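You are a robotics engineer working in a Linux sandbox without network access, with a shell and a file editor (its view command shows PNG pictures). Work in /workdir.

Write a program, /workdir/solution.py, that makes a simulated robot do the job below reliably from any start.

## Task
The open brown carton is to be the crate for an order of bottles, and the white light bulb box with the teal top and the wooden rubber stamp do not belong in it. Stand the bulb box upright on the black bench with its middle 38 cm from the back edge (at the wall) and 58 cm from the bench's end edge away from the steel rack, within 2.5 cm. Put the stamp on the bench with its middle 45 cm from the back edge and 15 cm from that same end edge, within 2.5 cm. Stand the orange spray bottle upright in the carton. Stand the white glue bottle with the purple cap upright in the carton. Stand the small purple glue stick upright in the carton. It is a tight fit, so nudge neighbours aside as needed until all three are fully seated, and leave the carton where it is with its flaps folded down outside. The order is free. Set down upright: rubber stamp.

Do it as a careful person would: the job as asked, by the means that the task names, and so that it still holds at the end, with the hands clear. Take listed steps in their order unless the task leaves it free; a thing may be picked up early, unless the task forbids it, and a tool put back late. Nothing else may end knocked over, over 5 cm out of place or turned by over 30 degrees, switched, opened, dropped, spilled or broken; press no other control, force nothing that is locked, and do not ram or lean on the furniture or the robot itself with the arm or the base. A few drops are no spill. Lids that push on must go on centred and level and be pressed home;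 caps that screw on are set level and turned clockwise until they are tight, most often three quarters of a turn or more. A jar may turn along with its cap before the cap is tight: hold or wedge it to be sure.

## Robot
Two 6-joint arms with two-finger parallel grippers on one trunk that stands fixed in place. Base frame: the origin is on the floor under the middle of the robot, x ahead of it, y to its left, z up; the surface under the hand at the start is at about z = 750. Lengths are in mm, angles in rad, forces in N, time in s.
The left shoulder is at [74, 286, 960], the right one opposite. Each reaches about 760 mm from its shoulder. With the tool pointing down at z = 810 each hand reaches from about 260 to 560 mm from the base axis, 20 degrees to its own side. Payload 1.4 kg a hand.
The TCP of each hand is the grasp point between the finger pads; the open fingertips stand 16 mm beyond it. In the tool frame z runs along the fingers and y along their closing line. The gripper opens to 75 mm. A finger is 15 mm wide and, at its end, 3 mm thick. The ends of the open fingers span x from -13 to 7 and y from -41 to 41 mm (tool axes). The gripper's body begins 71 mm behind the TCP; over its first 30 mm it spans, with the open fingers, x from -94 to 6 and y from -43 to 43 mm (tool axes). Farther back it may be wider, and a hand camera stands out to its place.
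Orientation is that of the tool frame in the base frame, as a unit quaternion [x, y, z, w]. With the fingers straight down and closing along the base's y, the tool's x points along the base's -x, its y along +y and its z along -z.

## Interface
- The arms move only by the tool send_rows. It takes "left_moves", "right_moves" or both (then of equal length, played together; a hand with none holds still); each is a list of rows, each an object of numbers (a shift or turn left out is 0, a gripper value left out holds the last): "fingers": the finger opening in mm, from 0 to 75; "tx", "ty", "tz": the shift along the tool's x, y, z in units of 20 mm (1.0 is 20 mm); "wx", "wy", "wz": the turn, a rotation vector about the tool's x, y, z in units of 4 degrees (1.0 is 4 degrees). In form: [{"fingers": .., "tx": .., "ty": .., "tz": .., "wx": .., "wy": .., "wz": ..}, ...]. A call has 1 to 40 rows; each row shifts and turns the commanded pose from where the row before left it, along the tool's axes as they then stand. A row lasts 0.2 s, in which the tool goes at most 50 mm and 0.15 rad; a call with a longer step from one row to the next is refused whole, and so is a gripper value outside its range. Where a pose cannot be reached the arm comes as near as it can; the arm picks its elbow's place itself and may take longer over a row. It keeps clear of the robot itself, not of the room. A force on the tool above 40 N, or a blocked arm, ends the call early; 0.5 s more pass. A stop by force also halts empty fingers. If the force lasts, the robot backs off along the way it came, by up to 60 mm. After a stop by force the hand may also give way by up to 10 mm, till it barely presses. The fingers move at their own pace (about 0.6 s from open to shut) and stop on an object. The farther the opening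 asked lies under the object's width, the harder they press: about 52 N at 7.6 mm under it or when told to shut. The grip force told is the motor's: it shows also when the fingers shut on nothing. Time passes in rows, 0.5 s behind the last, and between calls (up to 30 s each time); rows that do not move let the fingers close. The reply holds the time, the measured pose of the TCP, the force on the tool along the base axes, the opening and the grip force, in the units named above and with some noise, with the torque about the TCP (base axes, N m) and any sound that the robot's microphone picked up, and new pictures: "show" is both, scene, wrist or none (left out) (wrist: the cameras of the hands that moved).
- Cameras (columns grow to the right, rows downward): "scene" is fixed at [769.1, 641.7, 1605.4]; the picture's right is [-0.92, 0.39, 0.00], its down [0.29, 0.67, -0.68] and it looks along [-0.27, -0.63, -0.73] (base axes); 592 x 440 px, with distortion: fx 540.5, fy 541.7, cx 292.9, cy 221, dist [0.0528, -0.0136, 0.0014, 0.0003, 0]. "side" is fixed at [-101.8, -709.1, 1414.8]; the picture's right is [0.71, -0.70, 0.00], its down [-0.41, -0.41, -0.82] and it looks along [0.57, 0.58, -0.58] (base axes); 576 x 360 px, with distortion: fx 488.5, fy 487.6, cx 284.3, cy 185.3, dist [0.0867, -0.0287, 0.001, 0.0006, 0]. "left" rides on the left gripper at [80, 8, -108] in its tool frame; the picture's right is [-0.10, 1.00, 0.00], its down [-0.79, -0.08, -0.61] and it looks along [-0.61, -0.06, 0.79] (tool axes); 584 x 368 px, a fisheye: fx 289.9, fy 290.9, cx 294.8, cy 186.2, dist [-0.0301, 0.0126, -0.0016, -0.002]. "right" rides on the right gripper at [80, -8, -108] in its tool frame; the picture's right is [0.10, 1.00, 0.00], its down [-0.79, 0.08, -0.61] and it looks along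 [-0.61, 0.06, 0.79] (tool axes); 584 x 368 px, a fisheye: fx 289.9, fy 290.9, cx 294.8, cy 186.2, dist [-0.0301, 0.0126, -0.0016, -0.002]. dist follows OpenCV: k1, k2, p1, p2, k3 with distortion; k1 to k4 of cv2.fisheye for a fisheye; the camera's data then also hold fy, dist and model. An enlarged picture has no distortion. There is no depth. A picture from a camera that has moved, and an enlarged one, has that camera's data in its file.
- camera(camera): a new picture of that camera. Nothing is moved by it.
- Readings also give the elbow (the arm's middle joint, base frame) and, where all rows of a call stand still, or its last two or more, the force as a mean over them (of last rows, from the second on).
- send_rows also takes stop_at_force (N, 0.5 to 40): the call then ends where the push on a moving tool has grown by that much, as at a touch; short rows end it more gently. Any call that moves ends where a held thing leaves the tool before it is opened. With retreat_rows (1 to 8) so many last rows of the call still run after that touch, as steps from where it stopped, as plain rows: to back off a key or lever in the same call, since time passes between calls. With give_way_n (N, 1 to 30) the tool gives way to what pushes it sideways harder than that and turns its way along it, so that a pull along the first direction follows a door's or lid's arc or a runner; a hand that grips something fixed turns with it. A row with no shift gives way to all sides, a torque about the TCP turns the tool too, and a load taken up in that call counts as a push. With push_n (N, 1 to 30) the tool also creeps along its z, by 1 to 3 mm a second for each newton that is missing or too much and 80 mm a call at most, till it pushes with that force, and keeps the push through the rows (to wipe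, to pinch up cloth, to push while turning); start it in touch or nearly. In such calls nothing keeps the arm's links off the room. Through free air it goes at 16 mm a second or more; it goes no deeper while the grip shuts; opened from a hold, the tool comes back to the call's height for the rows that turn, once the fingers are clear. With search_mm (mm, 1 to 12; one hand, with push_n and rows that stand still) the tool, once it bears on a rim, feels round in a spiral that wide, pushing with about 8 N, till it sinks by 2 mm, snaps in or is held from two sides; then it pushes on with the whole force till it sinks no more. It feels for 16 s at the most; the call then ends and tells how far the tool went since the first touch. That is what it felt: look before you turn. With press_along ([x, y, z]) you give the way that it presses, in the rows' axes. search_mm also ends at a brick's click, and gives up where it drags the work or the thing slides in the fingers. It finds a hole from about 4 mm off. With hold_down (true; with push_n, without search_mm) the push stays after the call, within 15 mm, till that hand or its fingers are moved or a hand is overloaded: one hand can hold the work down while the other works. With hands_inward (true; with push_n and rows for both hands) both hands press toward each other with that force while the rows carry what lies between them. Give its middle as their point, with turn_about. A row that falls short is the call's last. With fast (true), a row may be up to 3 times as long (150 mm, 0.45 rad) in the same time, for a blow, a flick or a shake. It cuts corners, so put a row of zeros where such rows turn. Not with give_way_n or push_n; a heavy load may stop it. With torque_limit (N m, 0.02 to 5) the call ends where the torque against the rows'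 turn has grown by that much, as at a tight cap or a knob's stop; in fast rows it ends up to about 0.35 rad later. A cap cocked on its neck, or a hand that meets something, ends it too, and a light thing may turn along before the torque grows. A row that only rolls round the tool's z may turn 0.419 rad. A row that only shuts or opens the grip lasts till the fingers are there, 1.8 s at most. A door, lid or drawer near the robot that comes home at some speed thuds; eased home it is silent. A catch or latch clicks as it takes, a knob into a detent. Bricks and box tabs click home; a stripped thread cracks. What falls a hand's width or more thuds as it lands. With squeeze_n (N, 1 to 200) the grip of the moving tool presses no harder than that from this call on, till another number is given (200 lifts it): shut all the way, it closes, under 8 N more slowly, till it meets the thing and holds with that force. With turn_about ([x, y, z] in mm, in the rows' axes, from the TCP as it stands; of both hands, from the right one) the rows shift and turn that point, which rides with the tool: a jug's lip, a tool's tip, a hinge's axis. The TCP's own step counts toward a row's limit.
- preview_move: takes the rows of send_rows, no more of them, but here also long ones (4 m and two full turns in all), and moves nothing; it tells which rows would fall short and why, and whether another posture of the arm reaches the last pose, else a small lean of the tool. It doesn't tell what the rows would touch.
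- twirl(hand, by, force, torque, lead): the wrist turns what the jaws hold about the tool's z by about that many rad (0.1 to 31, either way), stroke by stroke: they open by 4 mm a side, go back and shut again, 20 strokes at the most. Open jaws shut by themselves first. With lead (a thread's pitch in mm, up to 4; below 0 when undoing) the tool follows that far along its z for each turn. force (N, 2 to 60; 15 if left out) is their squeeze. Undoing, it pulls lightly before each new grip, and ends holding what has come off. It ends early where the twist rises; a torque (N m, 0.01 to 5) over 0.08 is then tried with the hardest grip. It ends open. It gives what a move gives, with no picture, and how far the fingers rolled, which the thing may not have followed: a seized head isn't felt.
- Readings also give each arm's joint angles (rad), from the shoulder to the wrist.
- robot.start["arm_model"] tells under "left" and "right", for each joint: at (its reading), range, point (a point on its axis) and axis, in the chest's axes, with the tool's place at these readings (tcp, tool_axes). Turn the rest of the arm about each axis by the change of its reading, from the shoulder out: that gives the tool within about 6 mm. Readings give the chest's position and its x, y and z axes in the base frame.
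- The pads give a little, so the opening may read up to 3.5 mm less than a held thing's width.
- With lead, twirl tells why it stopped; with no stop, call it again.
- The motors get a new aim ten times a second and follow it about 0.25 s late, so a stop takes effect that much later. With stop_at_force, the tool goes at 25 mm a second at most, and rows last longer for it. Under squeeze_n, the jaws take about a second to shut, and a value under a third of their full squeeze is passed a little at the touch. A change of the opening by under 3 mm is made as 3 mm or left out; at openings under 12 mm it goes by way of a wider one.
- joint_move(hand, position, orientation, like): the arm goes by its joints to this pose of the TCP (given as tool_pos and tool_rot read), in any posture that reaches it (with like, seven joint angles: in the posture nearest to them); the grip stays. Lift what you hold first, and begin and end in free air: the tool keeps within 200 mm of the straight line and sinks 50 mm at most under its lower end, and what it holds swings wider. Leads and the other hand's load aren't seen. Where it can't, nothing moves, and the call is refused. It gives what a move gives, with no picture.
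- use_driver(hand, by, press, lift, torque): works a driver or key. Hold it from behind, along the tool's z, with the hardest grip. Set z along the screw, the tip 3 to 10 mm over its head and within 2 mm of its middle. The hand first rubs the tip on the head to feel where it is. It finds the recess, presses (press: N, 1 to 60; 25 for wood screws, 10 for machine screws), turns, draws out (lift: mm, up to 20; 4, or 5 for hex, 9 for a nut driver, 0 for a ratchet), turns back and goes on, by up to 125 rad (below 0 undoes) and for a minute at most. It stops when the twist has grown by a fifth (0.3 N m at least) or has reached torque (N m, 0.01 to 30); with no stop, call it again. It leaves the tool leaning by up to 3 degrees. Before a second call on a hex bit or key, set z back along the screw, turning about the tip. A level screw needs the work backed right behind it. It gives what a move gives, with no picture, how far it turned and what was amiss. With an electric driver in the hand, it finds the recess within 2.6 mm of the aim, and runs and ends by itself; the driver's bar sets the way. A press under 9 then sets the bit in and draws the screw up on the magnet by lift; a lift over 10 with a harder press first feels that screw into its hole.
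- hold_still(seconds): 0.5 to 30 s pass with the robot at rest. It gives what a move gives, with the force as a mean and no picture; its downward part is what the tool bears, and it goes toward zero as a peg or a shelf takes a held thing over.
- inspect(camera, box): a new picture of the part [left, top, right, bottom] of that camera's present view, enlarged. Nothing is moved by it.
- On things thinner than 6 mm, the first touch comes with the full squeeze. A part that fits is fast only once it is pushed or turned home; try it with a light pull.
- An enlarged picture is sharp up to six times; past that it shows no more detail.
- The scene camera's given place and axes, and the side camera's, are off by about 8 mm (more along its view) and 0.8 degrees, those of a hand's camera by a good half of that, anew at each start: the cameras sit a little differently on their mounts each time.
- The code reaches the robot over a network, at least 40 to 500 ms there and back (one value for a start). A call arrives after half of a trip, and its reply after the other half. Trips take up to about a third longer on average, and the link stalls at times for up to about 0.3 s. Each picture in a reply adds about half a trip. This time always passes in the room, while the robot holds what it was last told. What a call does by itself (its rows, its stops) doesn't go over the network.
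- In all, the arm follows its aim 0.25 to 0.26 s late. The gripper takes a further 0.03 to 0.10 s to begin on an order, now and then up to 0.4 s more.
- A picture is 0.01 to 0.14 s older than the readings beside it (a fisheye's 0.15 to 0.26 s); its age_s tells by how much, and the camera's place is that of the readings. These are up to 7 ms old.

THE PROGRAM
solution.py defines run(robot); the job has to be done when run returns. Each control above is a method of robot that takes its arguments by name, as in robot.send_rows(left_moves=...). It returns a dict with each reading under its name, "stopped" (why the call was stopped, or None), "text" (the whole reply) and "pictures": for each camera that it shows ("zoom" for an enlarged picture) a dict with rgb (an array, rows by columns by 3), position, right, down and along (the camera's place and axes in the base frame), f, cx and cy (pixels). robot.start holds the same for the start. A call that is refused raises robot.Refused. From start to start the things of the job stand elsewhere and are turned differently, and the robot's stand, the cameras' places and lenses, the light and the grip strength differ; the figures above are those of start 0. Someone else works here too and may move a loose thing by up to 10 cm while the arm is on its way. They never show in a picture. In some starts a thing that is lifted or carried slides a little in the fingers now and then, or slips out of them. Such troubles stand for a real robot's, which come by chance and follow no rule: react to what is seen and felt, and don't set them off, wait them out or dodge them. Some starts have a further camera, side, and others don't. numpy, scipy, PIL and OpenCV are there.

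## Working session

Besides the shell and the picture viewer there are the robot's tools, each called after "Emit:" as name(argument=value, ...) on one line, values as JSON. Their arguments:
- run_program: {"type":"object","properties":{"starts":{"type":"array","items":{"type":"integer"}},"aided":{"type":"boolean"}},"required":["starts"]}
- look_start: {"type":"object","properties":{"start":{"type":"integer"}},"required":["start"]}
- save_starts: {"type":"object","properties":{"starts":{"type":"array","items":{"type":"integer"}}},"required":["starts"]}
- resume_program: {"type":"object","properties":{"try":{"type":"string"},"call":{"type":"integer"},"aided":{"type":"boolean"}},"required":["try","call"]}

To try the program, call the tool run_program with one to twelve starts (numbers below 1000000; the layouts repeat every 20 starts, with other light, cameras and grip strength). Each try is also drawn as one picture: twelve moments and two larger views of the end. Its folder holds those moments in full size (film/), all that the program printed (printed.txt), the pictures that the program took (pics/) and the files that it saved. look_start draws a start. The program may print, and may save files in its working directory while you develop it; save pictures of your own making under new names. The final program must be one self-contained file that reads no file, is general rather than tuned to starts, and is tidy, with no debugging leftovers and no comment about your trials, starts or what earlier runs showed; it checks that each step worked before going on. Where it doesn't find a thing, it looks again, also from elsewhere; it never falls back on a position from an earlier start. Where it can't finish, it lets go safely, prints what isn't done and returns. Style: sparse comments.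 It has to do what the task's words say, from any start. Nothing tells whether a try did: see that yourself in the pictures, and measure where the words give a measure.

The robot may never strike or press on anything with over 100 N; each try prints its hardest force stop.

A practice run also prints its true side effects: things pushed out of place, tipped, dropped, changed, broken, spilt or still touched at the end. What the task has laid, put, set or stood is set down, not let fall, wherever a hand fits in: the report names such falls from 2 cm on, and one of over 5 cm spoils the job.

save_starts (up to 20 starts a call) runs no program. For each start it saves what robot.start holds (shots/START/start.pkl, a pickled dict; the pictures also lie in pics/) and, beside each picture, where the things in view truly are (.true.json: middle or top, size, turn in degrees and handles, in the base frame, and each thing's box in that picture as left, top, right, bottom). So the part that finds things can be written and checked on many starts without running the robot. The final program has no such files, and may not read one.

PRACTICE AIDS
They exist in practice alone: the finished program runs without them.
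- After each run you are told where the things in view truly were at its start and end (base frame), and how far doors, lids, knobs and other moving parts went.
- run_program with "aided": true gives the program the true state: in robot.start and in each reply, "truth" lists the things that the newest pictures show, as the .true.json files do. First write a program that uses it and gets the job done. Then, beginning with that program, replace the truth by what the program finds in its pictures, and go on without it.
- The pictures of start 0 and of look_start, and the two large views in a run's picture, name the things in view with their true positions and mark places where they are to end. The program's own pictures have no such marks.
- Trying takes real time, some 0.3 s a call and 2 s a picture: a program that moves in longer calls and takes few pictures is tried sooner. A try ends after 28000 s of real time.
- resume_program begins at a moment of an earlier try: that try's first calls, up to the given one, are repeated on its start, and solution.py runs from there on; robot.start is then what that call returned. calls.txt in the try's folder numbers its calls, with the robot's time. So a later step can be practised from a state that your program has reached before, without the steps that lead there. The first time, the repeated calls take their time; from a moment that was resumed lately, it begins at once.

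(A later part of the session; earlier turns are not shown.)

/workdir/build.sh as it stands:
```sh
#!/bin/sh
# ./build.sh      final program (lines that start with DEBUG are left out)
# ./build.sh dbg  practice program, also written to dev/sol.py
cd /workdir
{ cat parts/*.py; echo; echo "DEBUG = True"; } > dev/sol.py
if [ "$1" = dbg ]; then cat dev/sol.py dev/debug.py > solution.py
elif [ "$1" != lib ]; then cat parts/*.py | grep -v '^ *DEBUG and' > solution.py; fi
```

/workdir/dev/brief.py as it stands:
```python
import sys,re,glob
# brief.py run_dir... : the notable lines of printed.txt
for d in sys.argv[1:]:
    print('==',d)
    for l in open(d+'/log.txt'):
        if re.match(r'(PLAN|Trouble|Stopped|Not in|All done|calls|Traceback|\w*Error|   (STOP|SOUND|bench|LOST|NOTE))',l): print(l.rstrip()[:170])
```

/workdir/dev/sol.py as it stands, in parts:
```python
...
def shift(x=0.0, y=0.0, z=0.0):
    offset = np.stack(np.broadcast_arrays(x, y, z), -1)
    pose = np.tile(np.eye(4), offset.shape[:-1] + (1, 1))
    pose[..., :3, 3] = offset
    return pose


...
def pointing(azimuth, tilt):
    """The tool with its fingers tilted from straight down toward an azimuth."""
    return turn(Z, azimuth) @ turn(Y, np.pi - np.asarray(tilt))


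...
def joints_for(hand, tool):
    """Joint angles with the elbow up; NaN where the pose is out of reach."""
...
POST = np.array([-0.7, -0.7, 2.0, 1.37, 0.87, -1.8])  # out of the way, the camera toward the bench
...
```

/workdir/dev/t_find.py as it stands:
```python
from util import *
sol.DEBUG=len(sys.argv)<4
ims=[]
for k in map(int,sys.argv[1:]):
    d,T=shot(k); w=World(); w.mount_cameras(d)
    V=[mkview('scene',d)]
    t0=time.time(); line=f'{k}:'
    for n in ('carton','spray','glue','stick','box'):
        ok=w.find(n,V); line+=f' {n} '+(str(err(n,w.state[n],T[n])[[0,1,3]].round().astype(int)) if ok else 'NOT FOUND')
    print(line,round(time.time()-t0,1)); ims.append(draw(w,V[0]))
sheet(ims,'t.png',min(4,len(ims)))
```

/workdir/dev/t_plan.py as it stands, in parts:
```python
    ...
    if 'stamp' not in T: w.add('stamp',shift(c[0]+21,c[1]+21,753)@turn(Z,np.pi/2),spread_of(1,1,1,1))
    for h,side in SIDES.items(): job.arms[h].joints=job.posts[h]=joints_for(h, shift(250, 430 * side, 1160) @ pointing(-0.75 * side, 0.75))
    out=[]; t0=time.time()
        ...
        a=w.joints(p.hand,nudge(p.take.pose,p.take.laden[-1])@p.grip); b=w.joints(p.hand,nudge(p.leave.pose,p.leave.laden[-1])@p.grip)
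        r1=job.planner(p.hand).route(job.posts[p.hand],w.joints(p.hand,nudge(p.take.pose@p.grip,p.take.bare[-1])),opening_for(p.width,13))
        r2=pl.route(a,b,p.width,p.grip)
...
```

```bash
cd /workdir && ./build.sh lib && python - <<'E'
import re
s=open('dev/t_plan.py').read()
s=s.replace("job.arms[h].joints=job.posts[h]=joints_for(h, shift(250, 430 * side, 1160) @ pointing(-0.75 * side, 0.75))","job.arms[h].joints=POST").replace("job.posts[p.hand]","POST")
open('dev/t_plan.py','w').write(s)
E
export OMP_NUM_THREADS=1 OPENBLAS_NUM_THREADS=1
(python dev/t_plan.py 0 1 2 3 4 5 6 7 8 9 > /tmp/p1.txt 2>&1 &) ; python dev/t_plan.py 10 11 12 13 14 15 16 17 18 19 > /tmp/p2.txt 2>&1; sleep 20; cat /tmp/p1.txt /tmp/p2.txt
```

```text
0 box r 5.1+0.7 t25 z103 r23 | stamp l 1.9+0.9 t25 z62 r23 | stick r 0.4+2.5 t0 z76 [-8,24,-135] r23 | glue r 0.4+1.8 t32 z144 [-48,-4,120] r23 | spray r 0.7+2.1 t45 z209 [36,0,45] r23  14
1 box r 5.4+1.1 t30 z103 r23 | stamp l 1.9+0.9 t20 z62 r23 | stick l 1.0+2.3 t48 z86 [8,-24,-75] r22 | glue r 0.4+1.9 t32 z144 [48,4,-75] r23 | spray l 0.4+2.0 t45 z209 [-40,0,60] r23  11
2 box rP 5.7+4.3 t25 z103 r23 | stamp l 1.8+1.0 t25 z62 r33 | box r 0.9+0.8 t50 z88 r22 | stick rP 0.5+6.2 t56 z76 r22 | stick l 1.3+3.2 t48 z76 [8,-28,180] r22 | glue r 0.5+1.6 t48 z143 [48,-0,105] r23 | spray l 0.5+2.0 t50 z209 [-36,-0,60] r23  19
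3 box r 5.4+0.9 t30 z103 r23 | stamp l 2.1+0.9 t20 z62 r23 | stick r 0.3+2.3 t40 z76 [-8,-24,120] r23 | glue r 0.4+1.8 t32 z144 [-52,-4,-90] r23 | spray l 0.5+2.0 t45 z209 [40,0,120] r23  10
4 box r 6.7+1.1 t40 z103 r23 | stamp l 1.8+0.9 t25 z62 r33 | stick l 2.3+2.4 t48 z91 [-4,-28,45] r33 | glue r 0.4+1.5 t32 z144 [-40,4,45] r23 | spray r 1.0+2.3 t65 z209 [40,0,-45] r23  9
5 box r 5.1+0.7 t25 z103 r23 | stamp l 1.9+1.4 t25 z62 r33 | stick r 0.4+2.4 t0 z76 [-4,-28,-135] r23 | glue r 0.3+1.6 t32 z144 [-48,4,-90] r33 | spray r 0.5+2.1 t40 z209 [32,12,165] r23  10
6 box lP 5.2+4.6 t20 z98 r23 | stamp l 1.8+0.9 t25 z62 r23 | box r 1.0+0.8 t45 z88 r23 | stick rP 0.4+6.7 t40 z76 r22 | stick l 0.6+2.9 t48 z76 [-12,-24,-45] r33 | glue r 0.4+1.9 t40 z143 [-44,8,-135] r33 | spray r 1.1+2.0 t80 z209 [36,0,135] r23  16
7 box lP 5.0+4.6 t20 z98 r23 | stamp l 1.8+0.9 t25 z62 r23 | box r 1.5+0.8 t45 z88 r23 | stick rP 0.6+6.0 t48 z76 r23 | stick l 0.5+3.3 t40 z76 [8,-28,15] r23 | glue l 0.5+1.6 t40 z143 [48,4,-90] r23 | spray l 0.4+2.0 t45 z209 [-36,-0,-135] r23  17
8 box lP 5.2+4.4 t20 z98 r23 | stamp l 1.8+0.9 t25 z62 r23 | box r 1.2+0.8 t45 z88 r23 | stick rP 0.4+5.4 t24 z76 r22 | stick l 0.6+2.6 t40 z76 [-8,-24,-120] r23 | glue r 0.3+1.7 t32 z144 [-44,4,60] r23 | spray l 0.5+2.0 t50 z209 [36,4,-45] r23  16
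10 box r 5.2+0.7 t25 z103 r23 | stamp l 2.0+0.9 t20 z62 r33 | stick r 0.3+2.8 t0 z76 [8,-28,45] r23 | glue r 0.4+1.6 t32 z144 [44,4,-60] r33 | spray r 0.6+1.8 t45 z209 [-36,-0,45] r23  16
11 box r 5.2+0.8 t25 z103 r23 | stamp l 1.8+0.9 t25 z62 r33 | stick l 0.9+3.6 t40 z86 [-8,-28,-165] r23 | glue r 0.3+1.7 t32 z144 [-48,0,-105] r23 | spray l 0.4+1.8 t45 z209 [36,0,-45] r23  12
12 box r 5.3+0.7 t30 z103 r23 | stamp l 1.9+0.9 t25 z62 r23 | stick r 0.9+3.3 t0 z76 [4,-28,-120] r33 | glue r 0.4+1.4 t40 z143 [44,-0,-60] r23 | spray r 0.7+2.1 t55 z209 [-36,4,-135] r23  9
13 box r 8.1+0.8 t40 z103 r23 | stamp l 3.6+1.3 t25 z62 r23 | stick r 0.7+2.4 t48 z86 [8,-24,-0] r23 | glue r 0.5+1.6 t40 z143 [48,-0,-75] r23 | spray l 0.6+2.2 t50 z209 [-40,0,-120] r23  10
14 box r 5.4+0.9 t30 z103 r23 | stamp l 1.8+0.9 t25 z62 r23 | stick l 2.2+2.2 t40 z92 [-8,-28,-105] r23 | glue r 0.3+1.6 t32 z144 [-48,4,-105] r23 | spray l 0.4+1.8 t50 z209 [36,0,135] r23  11
15 box r 4.8+0.7 t10 z98 r23 | stamp l 1.9+0.9 t25 z62 r33 | stick r 0.4+2.3 t0 z76 [-4,24,45] r23 | glue r 0.3+1.5 t24 z144 [-48,0,90] r23 | spray l 0.4+2.4 t30 z209 [40,-0,60] r23  11
16 box r 5.3+0.7 t30 z103 r23 | stamp l 2.0+0.9 t25 z62 r23 | stick r 0.4+2.6 t0 z76 [8,-24,120] r23 | glue r 0.4+1.6 t32 z144 [52,4,90] r23 | spray l 0.6+2.2 t50 z209 [-36,-0,45] r33  11
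17 box r 5.4+1.5 t30 z103 r23 | stamp l 1.8+0.9 t25 z62 r33 | stick r 0.5+4.2 t40 z76 [-8,-24,165] r23 | glue r 0.4+1.7 t32 z144 [-40,8,-135] r33 | spray l 0.4+2.0 t40 z209 [40,0,-60] r23  10
18 box rP 5.4+4.6 t30 z103 r23 | stamp lP 2.1+4.3 t25 z62 r23 | box r 1.1+0.7 t55 z88 r23 | stamp l 0.7+0.7 t35 z62 r22 | stick r 0.8+3.8 t48 z86 [-8,-24,-135] r33 | glue r 0.3+1.7 t40 z143 [-44,8,-135] r23 | spray r 0.7+2.3 t60 z209 [36,4,135] r23  13
19 box rP 5.6+4.5 t30 z103 r23 | stamp lP 1.9+4.2 t25 z62 r23 | box r 1.1+0.8 t65 z88 r23 | stamp l 0.8+0.7 t35 z62 r23 | stick rP 0.4+6.0 t48 z76 r23 | stick l 0.5+3.7 t40 z76 [4,-28,90] r23 | glue r 0.4+1.6 t48 z143 [48,-0,-90] r33 | spray l 0.5+2.1 t60 z209 [-40,0,60] r23  19
```

```bash
cd /workdir && cat /tmp/p1.txt | tail -1; export OMP_NUM_THREADS=1 OPENBLAS_NUM_THREADS=1; python dev/t_find.py 0 1 2 3 4 5 6 7 8 9 10 11 12 13 14 15 16 17 18 19
```

```text
9 box rP 5.3+9.5 t30 z103 r23 | stamp l 9.1+1.1 t30 z69 r33 | box r 1.1+11.2 t60 z88 r32 | stick rP 2.8+5.3 t72 z87 r22 | stick r 0.3+6.0 t40 z76 [4,-28,75] r23 | glue r 0.5+1.4 t48 z143 [44,4,105] r23 | spray l 0.6+2.2 t55 z209 [-40,0,-120] r23  23
0: carton [-9 -1  0] spray [-9  5  0] glue NOT FOUND stick [-18   6   0] box [-15   2  -1] 1.3
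1: carton [39 23  1] spray [31 18  1] glue [43 26  2] stick [39 25  0] box [34 19  1] 1.2
2: carton [21  6  0] spray [16  5  1] glue [ 19   7 -20] stick [19  8  0] box [15  2  0] 1.3
3: carton [-3 18 -1] spray [-2 19 -1] glue [-6 21  1] stick [-10  20   0] box [-5 15 -1] 1.1
4: carton [-6  0  0] spray [1 1 0] glue NOT FOUND stick [0 4 0] box [ 0  1 -1] 1.7
5: carton [ 2 10  0] spray [2 7 0] glue [ 4 12  3] stick [ 3 13  0] box [2 4 0] 1.4
6: carton [28 48  0] spray [23 41  0] glue NOT FOUND stick [23 49  0] box [22 41  0] 1.2
7: carton [ 6 -2  0] spray [ 5 -2  0] glue [ 7  0 -2] stick [ 8 -1  0] box [ 5 -4  0] 1.0
8: carton [-16  12   0] spray [-11   9   0] glue [-14  16   2] stick [-16  16   0] box [-15   9   0] 1.2
9: carton [-21   7   0] spray [-17   7   0] glue NOT FOUND stick [-22   5   0] box [-21   4  -2] 1.2
10: carton [ -5 -10   1] spray NOT FOUND glue [-2 -7  0] stick [-3 -6  0] box [-6 -8  0] 1.2
11: carton [-1 12  0] spray [ 1 11  1] glue NOT FOUND stick [-1 13  0] box [-2 10  0] 1.1
12: carton [19 -5  1] spray [12 -8  2] glue [23 -5 -9] stick [23 -4  0] box [ 15 -10   1] 1.1
13: carton [-1  9 -1] spray [ 8 25 -2] glue [ 1 15 -4] stick [1 9 0] box [ 4 20 -1] 1.2
14: carton [-13   3   0] spray [-11   5   0] glue [-14   7  11] stick [-13   5   0] box [-14   2   0] 1.3
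15: carton [ 2 12  0] spray [ 0 10  0] glue NOT FOUND stick [ 1 10  0] box [ 0  6 -1] 1.3
16: carton [21 24  1] spray [18 19  0] glue [24 26  4] stick [23 27  0] box [20 20  1] 1.2
17: carton [-5 -7 -1] spray NOT FOUND glue [-6 -6  0] stick [-6 -6  0] box [-6 -5  0] 1.1
18: carton [ 20 -15   0] spray [ 18 -16   0] glue NOT FOUND stick [ 21 -14   0] box [ 19 -17   1] 0.9
19: carton [4 7 1] spray [3 6 0] glue [7 8 0] stick [7 9 0] box [5 5 0] 1.0
```

```bash
cd /workdir && ./build.sh dbg && python -c "import ast;ast.parse(open('solution.py').read())"
```

```text
(no output)
```

Emit:
run_program(starts=[27,33,42,43,45,46,48,58], aided=true)

```text
start 27: the program ran to its end; ended at 788 s after 394 calls; force stops 0; side effects: none; picture: runs/010_start27/film.png
truly, at the start (base frame, mm): light bulb box middle [452.0, 72.0, 808.0], turned -90.0 degrees; black bench top top [760.0, 90.0, 750.0], turned -90.0 degrees; rubber stamp middle [501.0, 121.0, 792.0], turned -90.0 degrees; small spray bottle middle [362.0, 348.0, 862.0], turned -9.0 degrees; glue bottle middle [381.0, -179.0, 837.0], turned -104.0 degrees; glue stick middle [663.0, -271.0, 798.0], turned -69.0 degrees; order carton left flap middle [439.0, 141.0, 846.0], turned to 255.0 degrees (shut 0.0, open 125.0); order carton front flap middle [414.0, 34.0, 843.0], turned to 255.0 degrees (shut 0.0, open 125.0); small spray bottle trigger middle [331.0, 353.0, 930.0], turned to -0.0 degrees (shut 0.0, open 20.0); order carton middle [480.0, 100.0, 810.0], turned -45.0 degrees; order carton right flap middle [521.0, 59.0, 846.0], turned to 255.0 degrees (shut 0.0, open 125.0); order carton back flap middle [546.0, 166.0, 843.0], turned to 255.0 degrees (shut 0.0, open 125.0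); sponge middle [590.0, -365.0, 766.0]
truly, at the end (base frame, mm): light bulb box middle [665.0, -83.0, 805.0], turned -150.0 degrees; black bench top top [760.0, 90.0, 750.0], turned -90.0 degrees; rubber stamp middle [593.0, 346.0, 789.0], turned -30.0 degrees; small spray bottle middle [500.0, 129.0, 866.0], turned -15.0 degrees; glue bottle middle [450.0, 68.0, 841.0], turned -60.0 degrees; glue stick middle [494.0, 81.0, 802.0], turned -120.0 degrees; small spray bottle trigger middle [470.0, 137.0, 934.0], turned to -0.0 degrees (shut 0.0, open 20.0); order carton left flap middle [439.0, 141.0, 846.0], turned to 255.0 degrees (shut 0.0, open 125.0); order carton back flap middle [546.0, 166.0, 843.0], turned to 255.0 degrees (shut 0.0, open 125.0)
truly, parts that move: order carton left flap turns from 0 (shut) to 125 (open) degrees: 255 at the start, 255 to 255 on the way, 255 at the end; order carton front flap turns from 0 (shut) to 125 (open) degrees: 255 at the start, 255 to 255 on the way, 255 at the end; small spray bottle trigger turns from 0 (shut) to 20 (open) degrees: -0 at the start, -0 to -0 on the way, -0 at the end; order carton right flap turns from 0 (shut) to 125 (open) degrees: 255 at the start, 255 to 255 on the way, 255 at the end; order carton back flap turns from 0 (shut) to 125 (open) degrees: 255 at the start, 255 to 255 on the way, 255 at the end; tape dispenser hub spring slides from 0 (shut) to 3 (open) mm: 1.1 at the start, 1.1 to 1.1 on the way, 1.1 at the end; tape dispenser guard turns from 10 (shut) to 80 (open) degrees: 0 at the start, 0 to 0 on the way, 0 at the end
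All done.
calls 394 pics 242 t 788 cpu 60

start 33: the program ran to its end; ended at 543 s after 300 calls; force stops 0; side effects: none; picture: runs/010_start33/film.png
truly, at the start (base frame, mm): light bulb box middle [452.0, -128.0, 808.0], turned -90.0 degrees; black bench top top [760.0, -110.0, 750.0], turned -90.0 degrees; rubber stamp middle [501.0, -79.0, 792.0], turned -90.0 degrees; small spray bottle middle [462.0, 205.0, 862.0], turned -78.0 degrees; glue bottle middle [412.0, -248.0, 837.0], turned 5.0 degrees; glue stick middle [607.0, -471.0, 798.0], turned 83.0 degrees; order carton front flap middle [414.0, -166.0, 843.0], turned to 255.0 degrees (shut 0.0, open 125.0); order carton left flap middle [439.0, -59.0, 846.0], turned to 255.0 degrees (shut 0.0, open 125.0); order carton right flap middle [521.0, -141.0, 846.0], turned to 255.0 degrees (shut 0.0, open 125.0); order carton middle [480.0, -100.0, 810.0], turned -45.0 degrees; small spray bottle trigger middle [456.0, 235.0, 930.0], turned to -0.0 degrees (shut 0.0, open 20.0); order carton back flap middle [546.0, -34.0, 843.0], turned to 255.0 degrees (shut 0.0, open 125.0)
truly, at the end (base frame, mm): light bulb box middle [664.0, -280.0, 805.0], turned -89.0 degrees; black bench top top [760.0, -110.0, 750.0], turned -90.0 degrees; rubber stamp middle [594.0, 147.0, 789.0], turned -30.0 degrees; small spray bottle middle [456.0, -116.0, 866.0], turned -90.0 degrees; glue bottle middle [509.0, -66.0, 841.0], turned -15.0 degrees; glue stick middle [505.0, -112.0, 802.0], turned 108.0 degrees; order carton front flap middle [414.0, -166.0, 843.0], turned to 255.0 degrees (shut 0.0, open 125.0); small spray bottle trigger middle [456.0, -85.0, 934.0], turned to -0.0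 degrees (shut 0.0, open 20.0); order carton right flap middle [521.0, -141.0, 846.0], turned to 255.0 degrees (shut 0.0, open 125.0); order carton left flap middle [439.0, -59.0, 846.0], turned to 255.0 degrees (shut 0.0, open 125.0)
truly, parts that move: order carton front flap turns from 0 (shut) to 125 (open) degrees: 255 at the start, 255 to 255 on the way, 255 at the end; order carton left flap turns from 0 (shut) to 125 (open) degrees: 255 at the start, 255 to 255 on the way, 255 at the end; order carton right flap turns from 0 (shut) to 125 (open) degrees: 255 at the start, 255 to 255 on the way, 255 at the end; small spray bottle trigger turns from 0 (shut) to 20 (open) degrees: -0 at the start, -0 to -0 on the way, -0 at the end; order carton back flap turns from 0 (shut) to 125 (open) degrees: 255 at the start, 255 to 255 on the way, 255 at the end; tape dispenser hub spring slides from 0 (shut) to 3 (open) mm: 1.1 at the start, 1.1 to 1.1 on the way, 1.1 at the end; tape dispenser guard turns from 10 (shut) to 80 (open) degrees: 0 at the start, 0 to 0 on the way, 0 at the end
All done.
calls 300 pics 182 t 541 cpu 47

start 42: the program ran to its end; ended at 594 s after 396 calls; force stops 0; side effects: none; picture: runs/010_start42/film.png
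truly, at the start (base frame, mm): light bulb box middle [452.0, 72.0, 808.0], turned -90.0 degrees; black bench top top [760.0, 90.0, 750.0], turned -90.0 degrees; rubber stamp middle [501.0, 121.0, 792.0], turned -90.0 degrees; small spray bottle middle [468.0, 282.0, 862.0], turned -149.0 degrees; order carton top [480.0, 100.0, 754.0], turned -45.0 degrees; glue bottle middle [382.0, -69.0, 837.0], turned 169.0 degrees; glue stick middle [669.0, -224.0, 798.0], turned 158.0 degrees; order carton left flap middle [439.0, 141.0, 846.0], turned to 255.0 degrees (shut 0.0, open 125.0); order carton front flap middle [414.0, 34.0, 843.0], turned to 255.0 degrees (shut 0.0, open 125.0); order carton middle [480.0, 100.0, 810.0], turned -45.0 degrees; small spray bottle trigger middle [494.0, 298.0, 930.0], turned to -0.0 degrees (shut 0.0, open 20.0); order carton right flap middle [521.0, 59.0, 846.0], turned to 255.0 degrees (shut 0.0, open 125.0); order carton back flap middle [546.0, 166.0, 843.0], turned to 255.0 degrees (shut 0.0, open 125.0); sponge middle [590.0, -365.0, 766.0]
truly, at the end (base frame, mm): light bulb box middle [666.0, -82.0, 805.0], turned -75.0 degrees; black bench top top [760.0, 90.0, 750.0], turned -90.0 degrees; rubber stamp middle [599.0, 349.0, 789.0], turned -60.0 degrees; small spray bottle middle [452.0, 62.0, 866.0], turned 105.0 degrees; glue bottle middle [506.0, 131.0, 841.0], turned 165.0 degrees; glue stick middle [503.0, 85.0, 802.0], turned -161.0 degrees; order carton left flap middle [438.0, 139.0, 846.0], turned to 255.0 degrees (shut 0.0, open 125.0); small spray bottle trigger middle [460.0, 32.0, 934.0], turned to -0.0 degrees (shut 0.0, open 20.0); order carton back flap middle [545.0, 164.0, 843.0], turned to 255.0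 degrees (shut 0.0, open 125.0); order carton front flap middle [413.0, 32.0, 843.0], turned to 255.0 degrees (shut 0.0, open 125.0)
truly, parts that move: order carton left flap turns from 0 (shut) to 125 (open) degrees: 255 at the start, 255 to 255 on the way, 255 at the end; order carton front flap turns from 0 (shut) to 125 (open) degrees: 255 at the start, 255 to 255 on the way, 255 at the end; small spray bottle trigger turns from 0 (shut) to 20 (open) degrees: -0 at the start, -0 to -0 on the way, -0 at the end; order carton right flap turns from 0 (shut) to 125 (open) degrees: 255 at the start, 255 to 255 on the way, 255 at the end; order carton back flap turns from 0 (shut) to 125 (open) degrees: 255 at the start, 255 to 255 on the way, 255 at the end; tape dispenser hub spring slides from 0 (shut) to 3 (open) mm: 1.1 at the start, 1.1 to 1.1 on the way, 1.1 at the end; tape dispenser guard turns from 10 (shut) to 80 (open) degrees: 0 at the start, 0 to 0 on the way, 0 at the end
All done.
calls 396 pics 244 t 594 cpu 70

start 43: the program ran to its end; ended at 876 s after 470 calls; force stops 0; side effects: none; picture: runs/010_start43/film.png
truly, at the start (base frame, mm): light bulb box middle [402.0, -28.0, 808.0], turned -90.0 degrees; black bench top top [710.0, -10.0, 750.0], turned -90.0 degrees; rubber stamp middle [451.0, 21.0, 792.0], turned -90.0 degrees; small spray bottle middle [313.0, 172.0, 862.0], turned 170.0 degrees; order carton top [430.0, 0.0, 754.0], turned -45.0 degrees; glue bottle middle [311.0, -154.0, 837.0], turned 14.0 degrees; glue stick middle [463.0, -353.0, 798.0], turned -166.0 degrees; small spray bottle trigger middle [344.0, 167.0, 930.0], turned to -0.0 degrees (shut 0.0, open 20.0); order carton front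 flap middle [364.0, -66.0, 843.0], turned to 255.0 degrees (shut 0.0, open 125.0); order carton left flap middle [389.0, 41.0, 846.0], turned to 255.0 degrees (shut 0.0, open 125.0); order carton right flap middle [471.0, -41.0, 846.0], turned to 255.0 degrees (shut 0.0, open 125.0); order carton middle [430.0, 0.0, 810.0], turned -45.0 degrees; order carton back flap middle [496.0, 66.0, 843.0], turned to 255.0 degrees (shut 0.0, open 125.0); sponge middle [540.0, -465.0, 766.0]
truly, at the end (base frame, mm): light bulb box middle [608.0, -182.0, 805.0], turned -74.0 degrees; black bench top top [710.0, -10.0, 750.0], turned -90.0 degrees; rubber stamp middle [537.0, 247.0, 789.0], turned -75.0 degrees; small spray bottle middle [463.0, 23.0, 866.0], turned 165.0 degrees; glue bottle middle [415.0, -34.0, 841.0], turned 30.0 degrees; glue stick middle [392.0, 4.0, 802.0], turned 77.0 degrees; order carton front flap middle [364.0, -66.0, 843.0], turned to 255.1 degrees (shut 0.0, open 125.0); order carton left flap middle [389.0, 41.0, 846.0], turned to 255.1 degrees (shut 0.0, open 125.0); sponge middle [540.0, -465.0, 766.0]
truly, parts that move: small spray bottle trigger turns from 0 (shut) to 20 (open) degrees: -0 at the start, -0 to -0 on the way, -0 at the end; order carton front flap turns from 0 (shut) to 125 (open) degrees: 255 at the start, 255 to 255.1 on the way, 255.1 at the end; order carton left flap turns from 0 (shut) to 125 (open) degrees: 255 at the start, 255 to 255.1 on the way, 255.1 at the end; order carton right flap turns from 0 (shut) to 125 (open) degrees: 255 at the start, 255 to 255.1 on the way, 255.1 at the end; order carton back flap turns from 0 (shut) to 125 (open) degrees: 255 at the start, 255 to 255.1 on the way, 255.1 at the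 end; tape dispenser hub spring slides from 0 (shut) to 3 (open) mm: 1.1 at the start, 1.1 to 1.1 on the way, 1.1 at the end; tape dispenser guard turns from 10 (shut) to 80 (open) degrees: 0 at the start, 0 to 0 on the way, 0 at the end
Trouble: the glue stick did not go down.
All done.
calls 470 pics 300 t 873 cpu 72

start 45: the program ran to its end; ended at 496 s after 299 calls; force stops 0; side effects: none; picture: runs/010_start45/film.png
truly, at the start (base frame, mm): light bulb box middle [352.0, -78.0, 808.0], turned -90.0 degrees; black bench top top [660.0, -60.0, 750.0], turned -90.0 degrees; rubber stamp middle [401.0, -29.0, 792.0], turned -90.0 degrees; small spray bottle middle [391.0, 158.0, 862.0], turned -128.0 degrees; glue bottle middle [335.0, -353.0, 837.0], turned -63.0 degrees; glue stick middle [470.0, -419.0, 798.0], turned 23.0 degrees; order carton left flap middle [339.0, -9.0, 846.0], turned to 255.0 degrees (shut 0.0, open 125.0); small spray bottle trigger middle [410.0, 182.0, 930.0], turned to -0.0 degrees (shut 0.0, open 20.0); order carton front flap middle [314.0, -116.0, 843.0], turned to 255.0 degrees (shut 0.0, open 125.0); order carton back flap middle [446.0, 16.0, 843.0], turned to 255.0 degrees (shut 0.0, open 125.0); order carton middle [380.0, -50.0, 810.0], turned -45.0 degrees; order carton right flap middle [421.0, -91.0, 846.0], turned to 255.0 degrees (shut 0.0, open 125.0); sponge middle [490.0, -515.0, 766.0]
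truly, at the end (base frame, mm): light bulb box middle [556.0, -232.0, 805.0], turned 180.0 degrees; black bench top top [660.0, -60.0, 750.0], turned -90.0 degrees; rubber stamp middle [496.0, 205.0, 789.0], turned -157.0 degrees; small spray bottle middle [366.0, -80.0, 866.0], turned -180.0 degrees; glue bottle middle [414.0, -16.0, 841.0], turned -57.0 degrees; glue stick middle [369.0, -29.0, 802.0], turned -145.0 degrees; order carton front flap middle [314.0, -116.0, 843.0], turned to 255.0 degrees (shut 0.0, open 125.0); small spray bottle trigger middle [396.0, -80.0, 934.0], turned to -0.0 degrees (shut 0.0, open 20.0); order carton right flap middle [421.0, -91.0, 846.0], turned to 255.0 degrees (shut 0.0, open 125.0); sponge middle [490.0, -515.0, 766.0]; order carton left flap middle [339.0, -9.0, 846.0], turned to 255.0 degrees (shut 0.0, open 125.0); order carton middle [380.0, -50.0, 810.0], turned -45.0 degrees
truly, parts that move: order carton left flap turns from 0 (shut) to 125 (open) degrees: 255 at the start, 255 to 255 on the way, 255 at the end; small spray bottle trigger turns from 0 (shut) to 20 (open) degrees: -0 at the start, -0 to -0 on the way, -0 at the end; order carton front flap turns from 0 (shut) to 125 (open) degrees: 255 at the start, 255 to 255 on the way, 255 at the end; order carton back flap turns from 0 (shut) to 125 (open) degrees: 255 at the start, 255 to 255 on the way, 255 at the end; order carton right flap turns from 0 (shut) to 125 (open) degrees: 255 at the start, 255 to 255 on the way, 255 at the end; tape dispenser hub spring slides from 0 (shut) to 3 (open) mm: 1.1 at the start, 1.1 to 1.1 on the way, 1.1 at the end; tape dispenser guard turns from 10 (shut) to 80 (open) degrees: 0 at the start, 0 to 0 on the way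, 0 at the end
All done.
calls 299 pics 184 t 496 cpu 53

start 46: the program ran to its end; ended at 772 s after 495 calls; force stops 0; side effects: none; picture: runs/010_start46/film.png
truly, at the start (base frame, mm): light bulb box middle [452.0, 22.0, 808.0], turned -90.0 degrees; black bench top top [760.0, 40.0, 750.0], turned -90.0 degrees; rubber stamp middle [501.0, 71.0, 792.0], turned -90.0 degrees; small spray bottle middle [417.0, 294.0, 862.0], turned -84.0 degrees; order carton top [480.0, 50.0, 754.0], turned -45.0 degrees; glue bottle middle [341.0, -243.0, 837.0], turned 177.0 degrees; glue stick middle [684.0, -242.0, 798.0], turned -90.0 degrees; order carton left flap middle [439.0, 91.0, 846.0], turned to 255.0 degrees (shut 0.0, open 125.0); order carton front flap middle [414.0, -16.0, 843.0], turned to 255.0 degrees (shut 0.0, open 125.0); small spray bottle trigger middle [414.0, 325.0, 930.0], turned to -0.0 degrees (shut 0.0, open 20.0); order carton middle [480.0, 50.0, 810.0], turned -45.0 degrees; order carton right flap middle [521.0, 9.0, 846.0], turned to 255.0 degrees (shut 0.0, open 125.0); order carton back flap middle [546.0, 116.0, 843.0], turned to 255.0 degrees (shut 0.0, open 125.0)
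truly, at the end (base frame, mm): light bulb box middle [662.0, -130.0, 805.0], turned 105.0 degrees; black bench top top [760.0, 40.0, 750.0], turned -90.0 degrees; rubber stamp middle [594.0, 299.0, 789.0], turned -75.0 degrees; small spray bottle middle [514.0, 75.0, 866.0], turned -180.0 degrees; glue bottle middle [444.0, 15.0, 841.0], turned -61.0 degrees; glue stick middle [495.0, 22.0, 802.0], turned -118.0 degrees; order carton left flap middle [438.0, 89.0, 846.0], turned to 255.0 degrees (shut 0.0, open 125.0); small spray bottle trigger middle [545.0, 75.0, 934.0], turned to -0.0 degrees (shut 0.0, open 20.0)
truly, parts that move: order carton left flap turns from 0 (shut) to 125 (open) degrees: 255 at the start, 255 to 255 on the way, 255 at the end; order carton front flap turns from 0 (shut) to 125 (open) degrees: 255 at the start, 255 to 255 on the way, 255 at the end; small spray bottle trigger turns from 0 (shut) to 20 (open) degrees: -0 at the start, -0 to -0 on the way, -0 at the end; order carton right flap turns from 0 (shut) to 125 (open) degrees: 255 at the start, 255 to 255 on the way, 255 at the end; order carton back flap turns from 0 (shut) to 125 (open) degrees: 255 at the start, 255 to 255 on the way, 255 at the end; tape dispenser hub spring slides from 0 (shut) to 3 (open) mm: 1.1 at the start, 1.1 to 1.1 on the way, 1.1 at the end; tape dispenser guard turns from 10 (shut) to 80 (open) degrees: 0 at the start, 0 to 0 on the way, 0 at the end
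ble: stopped in row 30 (right hand): the held thing left the tool; the commanded pose is now the measured one.
  y = y * x + pv
solution.py:420: RuntimeWarning: overflow encountered in multiply
  return flat * np.polyval([*self.dist[::-1], 1], square)
  s = (x.conj() * x).real
solution.py:442: RuntimeWarning: invalid value encountered in sin
  return np.hstack([flat * np.sin(angle) / angle, np.cos(angle)])
solution.py:442: RuntimeWarning: invalid value encountered in cos
  return np.hstack([flat * np.sin(angle) / angle, np.cos(angle)])
  return sqrt(add.reduce(s, axis=axis, keepdims=keepdims))
Trouble: stopped in row 18 (right hand): the arm was blocked; the commanded pose is now the measured one.
All done.
calls 495 pics 314 t 771 cpu 87

start 48: the program ran to its end; ended at 560 s after 334 calls; force stops 0; side effects: none; picture: runs/010_start48/film.png
truly, at the start (base frame, mm): light bulb box middle [452.0, 22.0, 808.0], turned -90.0 degrees; black bench top top [760.0, 40.0, 750.0], turned -90.0 degrees; rubber stamp middle [501.0, 71.0, 792.0], turned -90.0 degrees; small spray bottle middle [456.0, 366.0, 862.0], turned -21.0 degrees; glue bottle middle [391.0, -281.0, 837.0], turned 23.0 degrees; glue stick middle [553.0, -337.0, 798.0], turned -167.0 degrees; order carton left flap middle [439.0, 91.0, 846.0], turned to 255.0 degrees (shut 0.0, open 125.0); order carton front flap middle [414.0, -16.0, 843.0], turned to 255.0 degrees (shut 0.0, open 125.0); small spray bottle trigger middle [427.0, 377.0, 930.0], turned to -0.0 degrees (shut 0.0, open 20.0); order carton middle [480.0, 50.0, 810.0], turned -45.0 degrees; order carton back flap middle [546.0, 116.0, 843.0], turned to 255.0 degrees (shut 0.0, open 125.0); order carton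 right flap middle [521.0, 9.0, 846.0], turned to 255.0 degrees (shut 0.0, open 125.0)
truly, at the end (base frame, mm): light bulb box middle [666.0, -128.0, 805.0], turned -75.0 degrees; black bench top top [760.0, 40.0, 750.0], turned -90.0 degrees; rubber stamp middle [597.0, 298.0, 789.0], turned -30.0 degrees; small spray bottle middle [498.0, 79.0, 866.0], turned -15.0 degrees; glue bottle middle [446.0, 17.0, 841.0], turned 119.0 degrees; glue stick middle [493.0, 29.0, 802.0], turned -156.0 degrees; small spray bottle trigger middle [468.0, 87.0, 934.0], turned to -0.0 degrees (shut 0.0, open 20.0); order carton left flap middle [439.0, 91.0, 846.0], turned to 255.0 degrees (shut 0.0, open 125.0); order carton back flap middle [546.0, 116.0, 843.0], turned to 255.0 degrees (shut 0.0, open 125.0)
truly, parts that move: order carton left flap turns from 0 (shut) to 125 (open) degrees: 255 at the start, 255 to 255 on the way, 255 at the end; order carton front flap turns from 0 (shut) to 125 (open) degrees: 255 at the start, 255 to 255 on the way, 255 at the end; small spray bottle trigger turns from 0 (shut) to 20 (open) degrees: -0 at the start, -0 to -0 on the way, -0 at the end; order carton back flap turns from 0 (shut) to 125 (open) degrees: 255 at the start, 255 to 255 on the way, 255 at the end; order carton right flap turns from 0 (shut) to 125 (open) degrees: 255 at the start, 255 to 255 on the way, 255 at the end; tape dispenser hub spring slides from 0 (shut) to 3 (open) mm: 1.1 at the start, 1.1 to 1.1 on the way, 1.1 at the end; tape dispenser guard turns from 10 (shut) to 80 (open) degrees: 0 at the start, 0 to 0 on the way, 0 at the end
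All done.
calls 334 pics 210 t 558 cpu 53

start 58: the program ran to its end; ended at 426 s after 260 calls; force stops 0; side effects: none; picture: runs/010_start58/film.png
truly, at the start (base frame, mm): light bulb box middle [502.0, -28.0, 808.0], turned -90.0 degrees; black bench top top [810.0, -10.0, 750.0], turned -90.0 degrees; rubber stamp middle [551.0, 21.0, 792.0], turned -90.0 degrees; small spray bottle middle [361.0, 273.0, 862.0], turned -116.0 degrees; order carton top [530.0, 0.0, 754.0], turned -45.0 degrees; glue bottle middle [504.0, -284.0, 837.0], turned -177.0 degrees; glue stick middle [572.0, -143.0, 798.0], turned -20.0 degrees; small spray bottle trigger middle [374.0, 300.0, 930.0], turned to -0.0 degrees (shut 0.0, open 20.0); order carton front flap middle [464.0, -66.0, 843.0], turned to 255.0 degrees (shut 0.0, open 125.0); order carton left flap middle [489.0, 41.0, 846.0], turned to 255.0 degrees (shut 0.0, open 125.0); order carton right flap middle [571.0, -41.0, 846.0], turned to 255.0 degrees (shut 0.0, open 125.0); order carton middle [530.0, 0.0, 810.0], turned -45.0 degrees; order carton back flap middle [596.0, 66.0, 843.0], turned to 255.0 degrees (shut 0.0, open 125.0)
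truly, at the end (base frame, mm): light bulb box middle [713.0, -184.0, 805.0], turned -75.0 degrees; black bench top top [810.0, -10.0, 750.0], turned -90.0 degrees; rubber stamp middle [557.0, 24.0, 792.0], turned -88.0 degrees; small spray bottle middle [361.0, 273.0, 862.0], turned -116.0 degrees; order carton top [532.0, 0.0, 754.0], turned -45.0 degrees; glue bottle middle [499.0, -34.0, 841.0], turned 135.0 degrees; glue stick middle [523.0, 6.0, 802.0], turned 0.0 degrees; small spray bottle trigger middle [374.0, 300.0, 930.0], turned to -0.0 degrees (shut 0.0, open 20.0); order carton front flap middle [466.0, -66.0, 843.0], turned to 255.0 degrees (shut 0.0, open 125.0)
truly, parts that move: small spray bottle trigger turns from 0 (shut) to 20 (open) degrees: -0 at the start, -0 to -0 on the way, -0 at the end; order carton front flap turns from 0 (shut) to 125 (open) degrees: 255 at the start, 255 to 255 on the way, 255 at the end; order carton left flap turns from 0 (shut) to 125 (open) degrees: 255 at the start, 255 to 255 on the way, 255 at the end; order carton right flap turns from 0 (shut) to 125 (open) degrees: 255 at the start, 255 to 255 on the way, 255 at the end; order carton back flap turns from 0 (shut) to 125 (open) degrees: 255 at the start, 255 to 255 on the way, 255 at the end; tape dispenser hub spring slides from 0 (shut) to 3 (open) mm: 1.1 at the start, 1.1 to 1.1 on the way, 1.1 at the end
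Not in place: rubber stamp, spray bottle.
calls 260 pics 166 t 425 cpu 49
```

```bash
cd /workdir && python dev/brief.py runs/010_start{27,42,43,45,46,58}
```

```text
== runs/010_start27
   bench 562.9999999999999 399.0 0.0 scores 28.4 25.8
PLAN box left parks 5.3 4.6 tilt 15 [  0.   0. 103.] [330. 209. 750.] 0
PLAN stamp left  2.1 0.9 tilt 25 [ 0.  0. 62.] [590. 349. 750.] 0
PLAN box right  1.2 0.8 tilt 50 [ 0.  0. 88.] [660. -81. 750.] 0
PLAN stick right parks 0.9 6.4 tilt 64 [ 0.  0. 76.] [ 510. -121.  750.] 0
PLAN stick left  0.7 3.8 tilt 40 [ 0.  0. 76.] [494.  80. 753.] 0
PLAN glue left  0.5 1.5 tilt 40 [  2.   1. 143.] [443.  74. 753.] 0
PLAN spray left  0.4 2.2 tilt 45 [  0.   0. 209.] [505. 130. 753.] 0
All done.
calls 394 pics 242 t 788 cpu 60
== runs/010_start42
   bench 565.9999999999999 399.0 0.0 scores 31.9 26.6
PLAN box right parks 5.1 4.2 tilt 25 [ 6.  0. 98.] [543. -92. 750.] 0
PLAN stamp left  2.1 1.0 tilt 20 [ 0.  0. 62.] [593. 348. 750.] 0
PLAN box right  0.8 0.8 tilt 45 [ 0.  0. 88.] [663. -82. 750.] 0
PLAN stick right parks 0.6 5.4 tilt 64 [ 0.  0. 76.] [ 513. -182.  750.] 0
PLAN stick left  2.2 2.0 tilt 48 [ 0.  0. 86.] [486.  74. 753.] 0
PLAN glue left  0.5 1.5 tilt 32 [  2.   0. 144.] [509. 131. 753.] 0
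PLAN spray left  0.4 2.2 tilt 40 [  0.   0. 209.] [444.  66. 753.] 0
All done.
calls 396 pics 244 t 594 cpu 70
== runs/010_start43
   bench 557.0 399.0 -0.25 scores 37.4 27.6
PLAN box right  4.8 1.0 tilt 25 [ 6.  0. 98.] [ 602. -176.  750.] 0
PLAN stamp left  2.3 0.9 tilt 20 [ 1.  1. 66.] [534. 254. 750.] 0
PLAN stick right  0.9 3.5 tilt 0 [ 0.  0. 86.] [415.  29. 753.] 0
Trouble: the glue stick did not go down.
PLAN stick right  0.4 4.2 tilt 0 [ 0.  0. 76.] [404.  18. 753.] 0
PLAN glue right  0.4 1.6 tilt 32 [  2.   0. 144.] [415. -27. 753.] 0
PLAN spray left  0.4 2.1 tilt 45 [  0.   0. 209.] [452.  33. 753.] 0
All done.
calls 470 pics 300 t 873 cpu 72
== runs/010_start45
   bench 560.0 399.0 0.0 scores 39.4 23.5
PLAN box right  4.5 0.8 tilt 15 [  0.   0. 103.] [ 568. -239.  750.] 0
PLAN stamp left  2.1 3.4 tilt 20 [ 0.  0. 62.] [498. 191. 750.] 0
PLAN stick right  0.4 2.4 tilt 40 [ 0.  0. 76.] [398. -83. 753.] 0
PLAN glue right  0.4 1.6 tilt 32 [  0.   2. 144.] [420. -31. 753.] 0
PLAN spray right  0.5 2.1 tilt 40 [  0.   0. 209.] [365. -88. 753.] 0
All done.
calls 299 pics 184 t 496 cpu 53
== runs/010_start46
   bench 563.0 399.0 -0.25 scores 27.4 27.3
PLAN box right parks 4.9 4.3 tilt 20 [  0.   0. 103.] [ 515. -229.  750.] 0
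PLAN stamp left  2.6 1.0 tilt 25 [ 1.  1. 66.] [597. 301. 750.] 0
PLAN box right  1.2 0.8 tilt 45 [-6.  0. 88.] [ 665. -130.  750.] 0
PLAN stick right parks 0.4 6.8 tilt 48 [ 0.  0. 76.] [ 455. -169.  750.] 0
PLAN stick left  0.8 2.1 tilt 48 [ 0.  0. 86.] [493.  28. 753.] 0
PLAN glue right  0.5 1.5 tilt 40 [ -1.   2. 143.] [450.  19. 753.] 0
PLAN spray right  1.3 1.9 tilt 75 [  0.   0. 209.] [501.  75. 753.] 0
   STOP stopped in row 30 (right hand): the held thing left the tool; the commanded pose is now the measured one stopped in row 30 (right hand): the held thing left the t
Trouble: stopped in row 30 (right hand): the held thing left the tool; the commanded pose is now the measured one.
PLAN spray right  1.2 1.8 tilt 75 [  0.   0. 209.] [499.  79. 753.] 0
   STOP stopped in row 18 (right hand): the arm was blocked; the commanded pose is now the measured one stopped in row 18 (right hand): the arm was blocked; the commanded
Trouble: stopped in row 18 (right hand): the arm was blocked; the commanded pose is now the measured one.
PLAN spray right  0.8 1.8 tilt 65 [  0.   0. 209.] [499.  79. 753.] 0
All done.
calls 495 pics 314 t 771 cpu 87
== runs/010_start58
   bench 559.9999999999999 399.00000000000006 0.5 scores 23.9 24.0
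PLAN box right  14.0 1.0 tilt 50 [ 12.   0. 103.] [ 725. -171.  750.] 0
PLAN stick right  0.7 3.4 tilt 40 [ 0.  0. 86.] [555. -13. 753.] 0
PLAN glue right  0.4 1.5 tilt 40 [ -1.  -1. 143.] [511. -24. 753.] 0
Not in place: rubber stamp, spray bottle.
calls 260 pics 166 t 425 cpu 49
```

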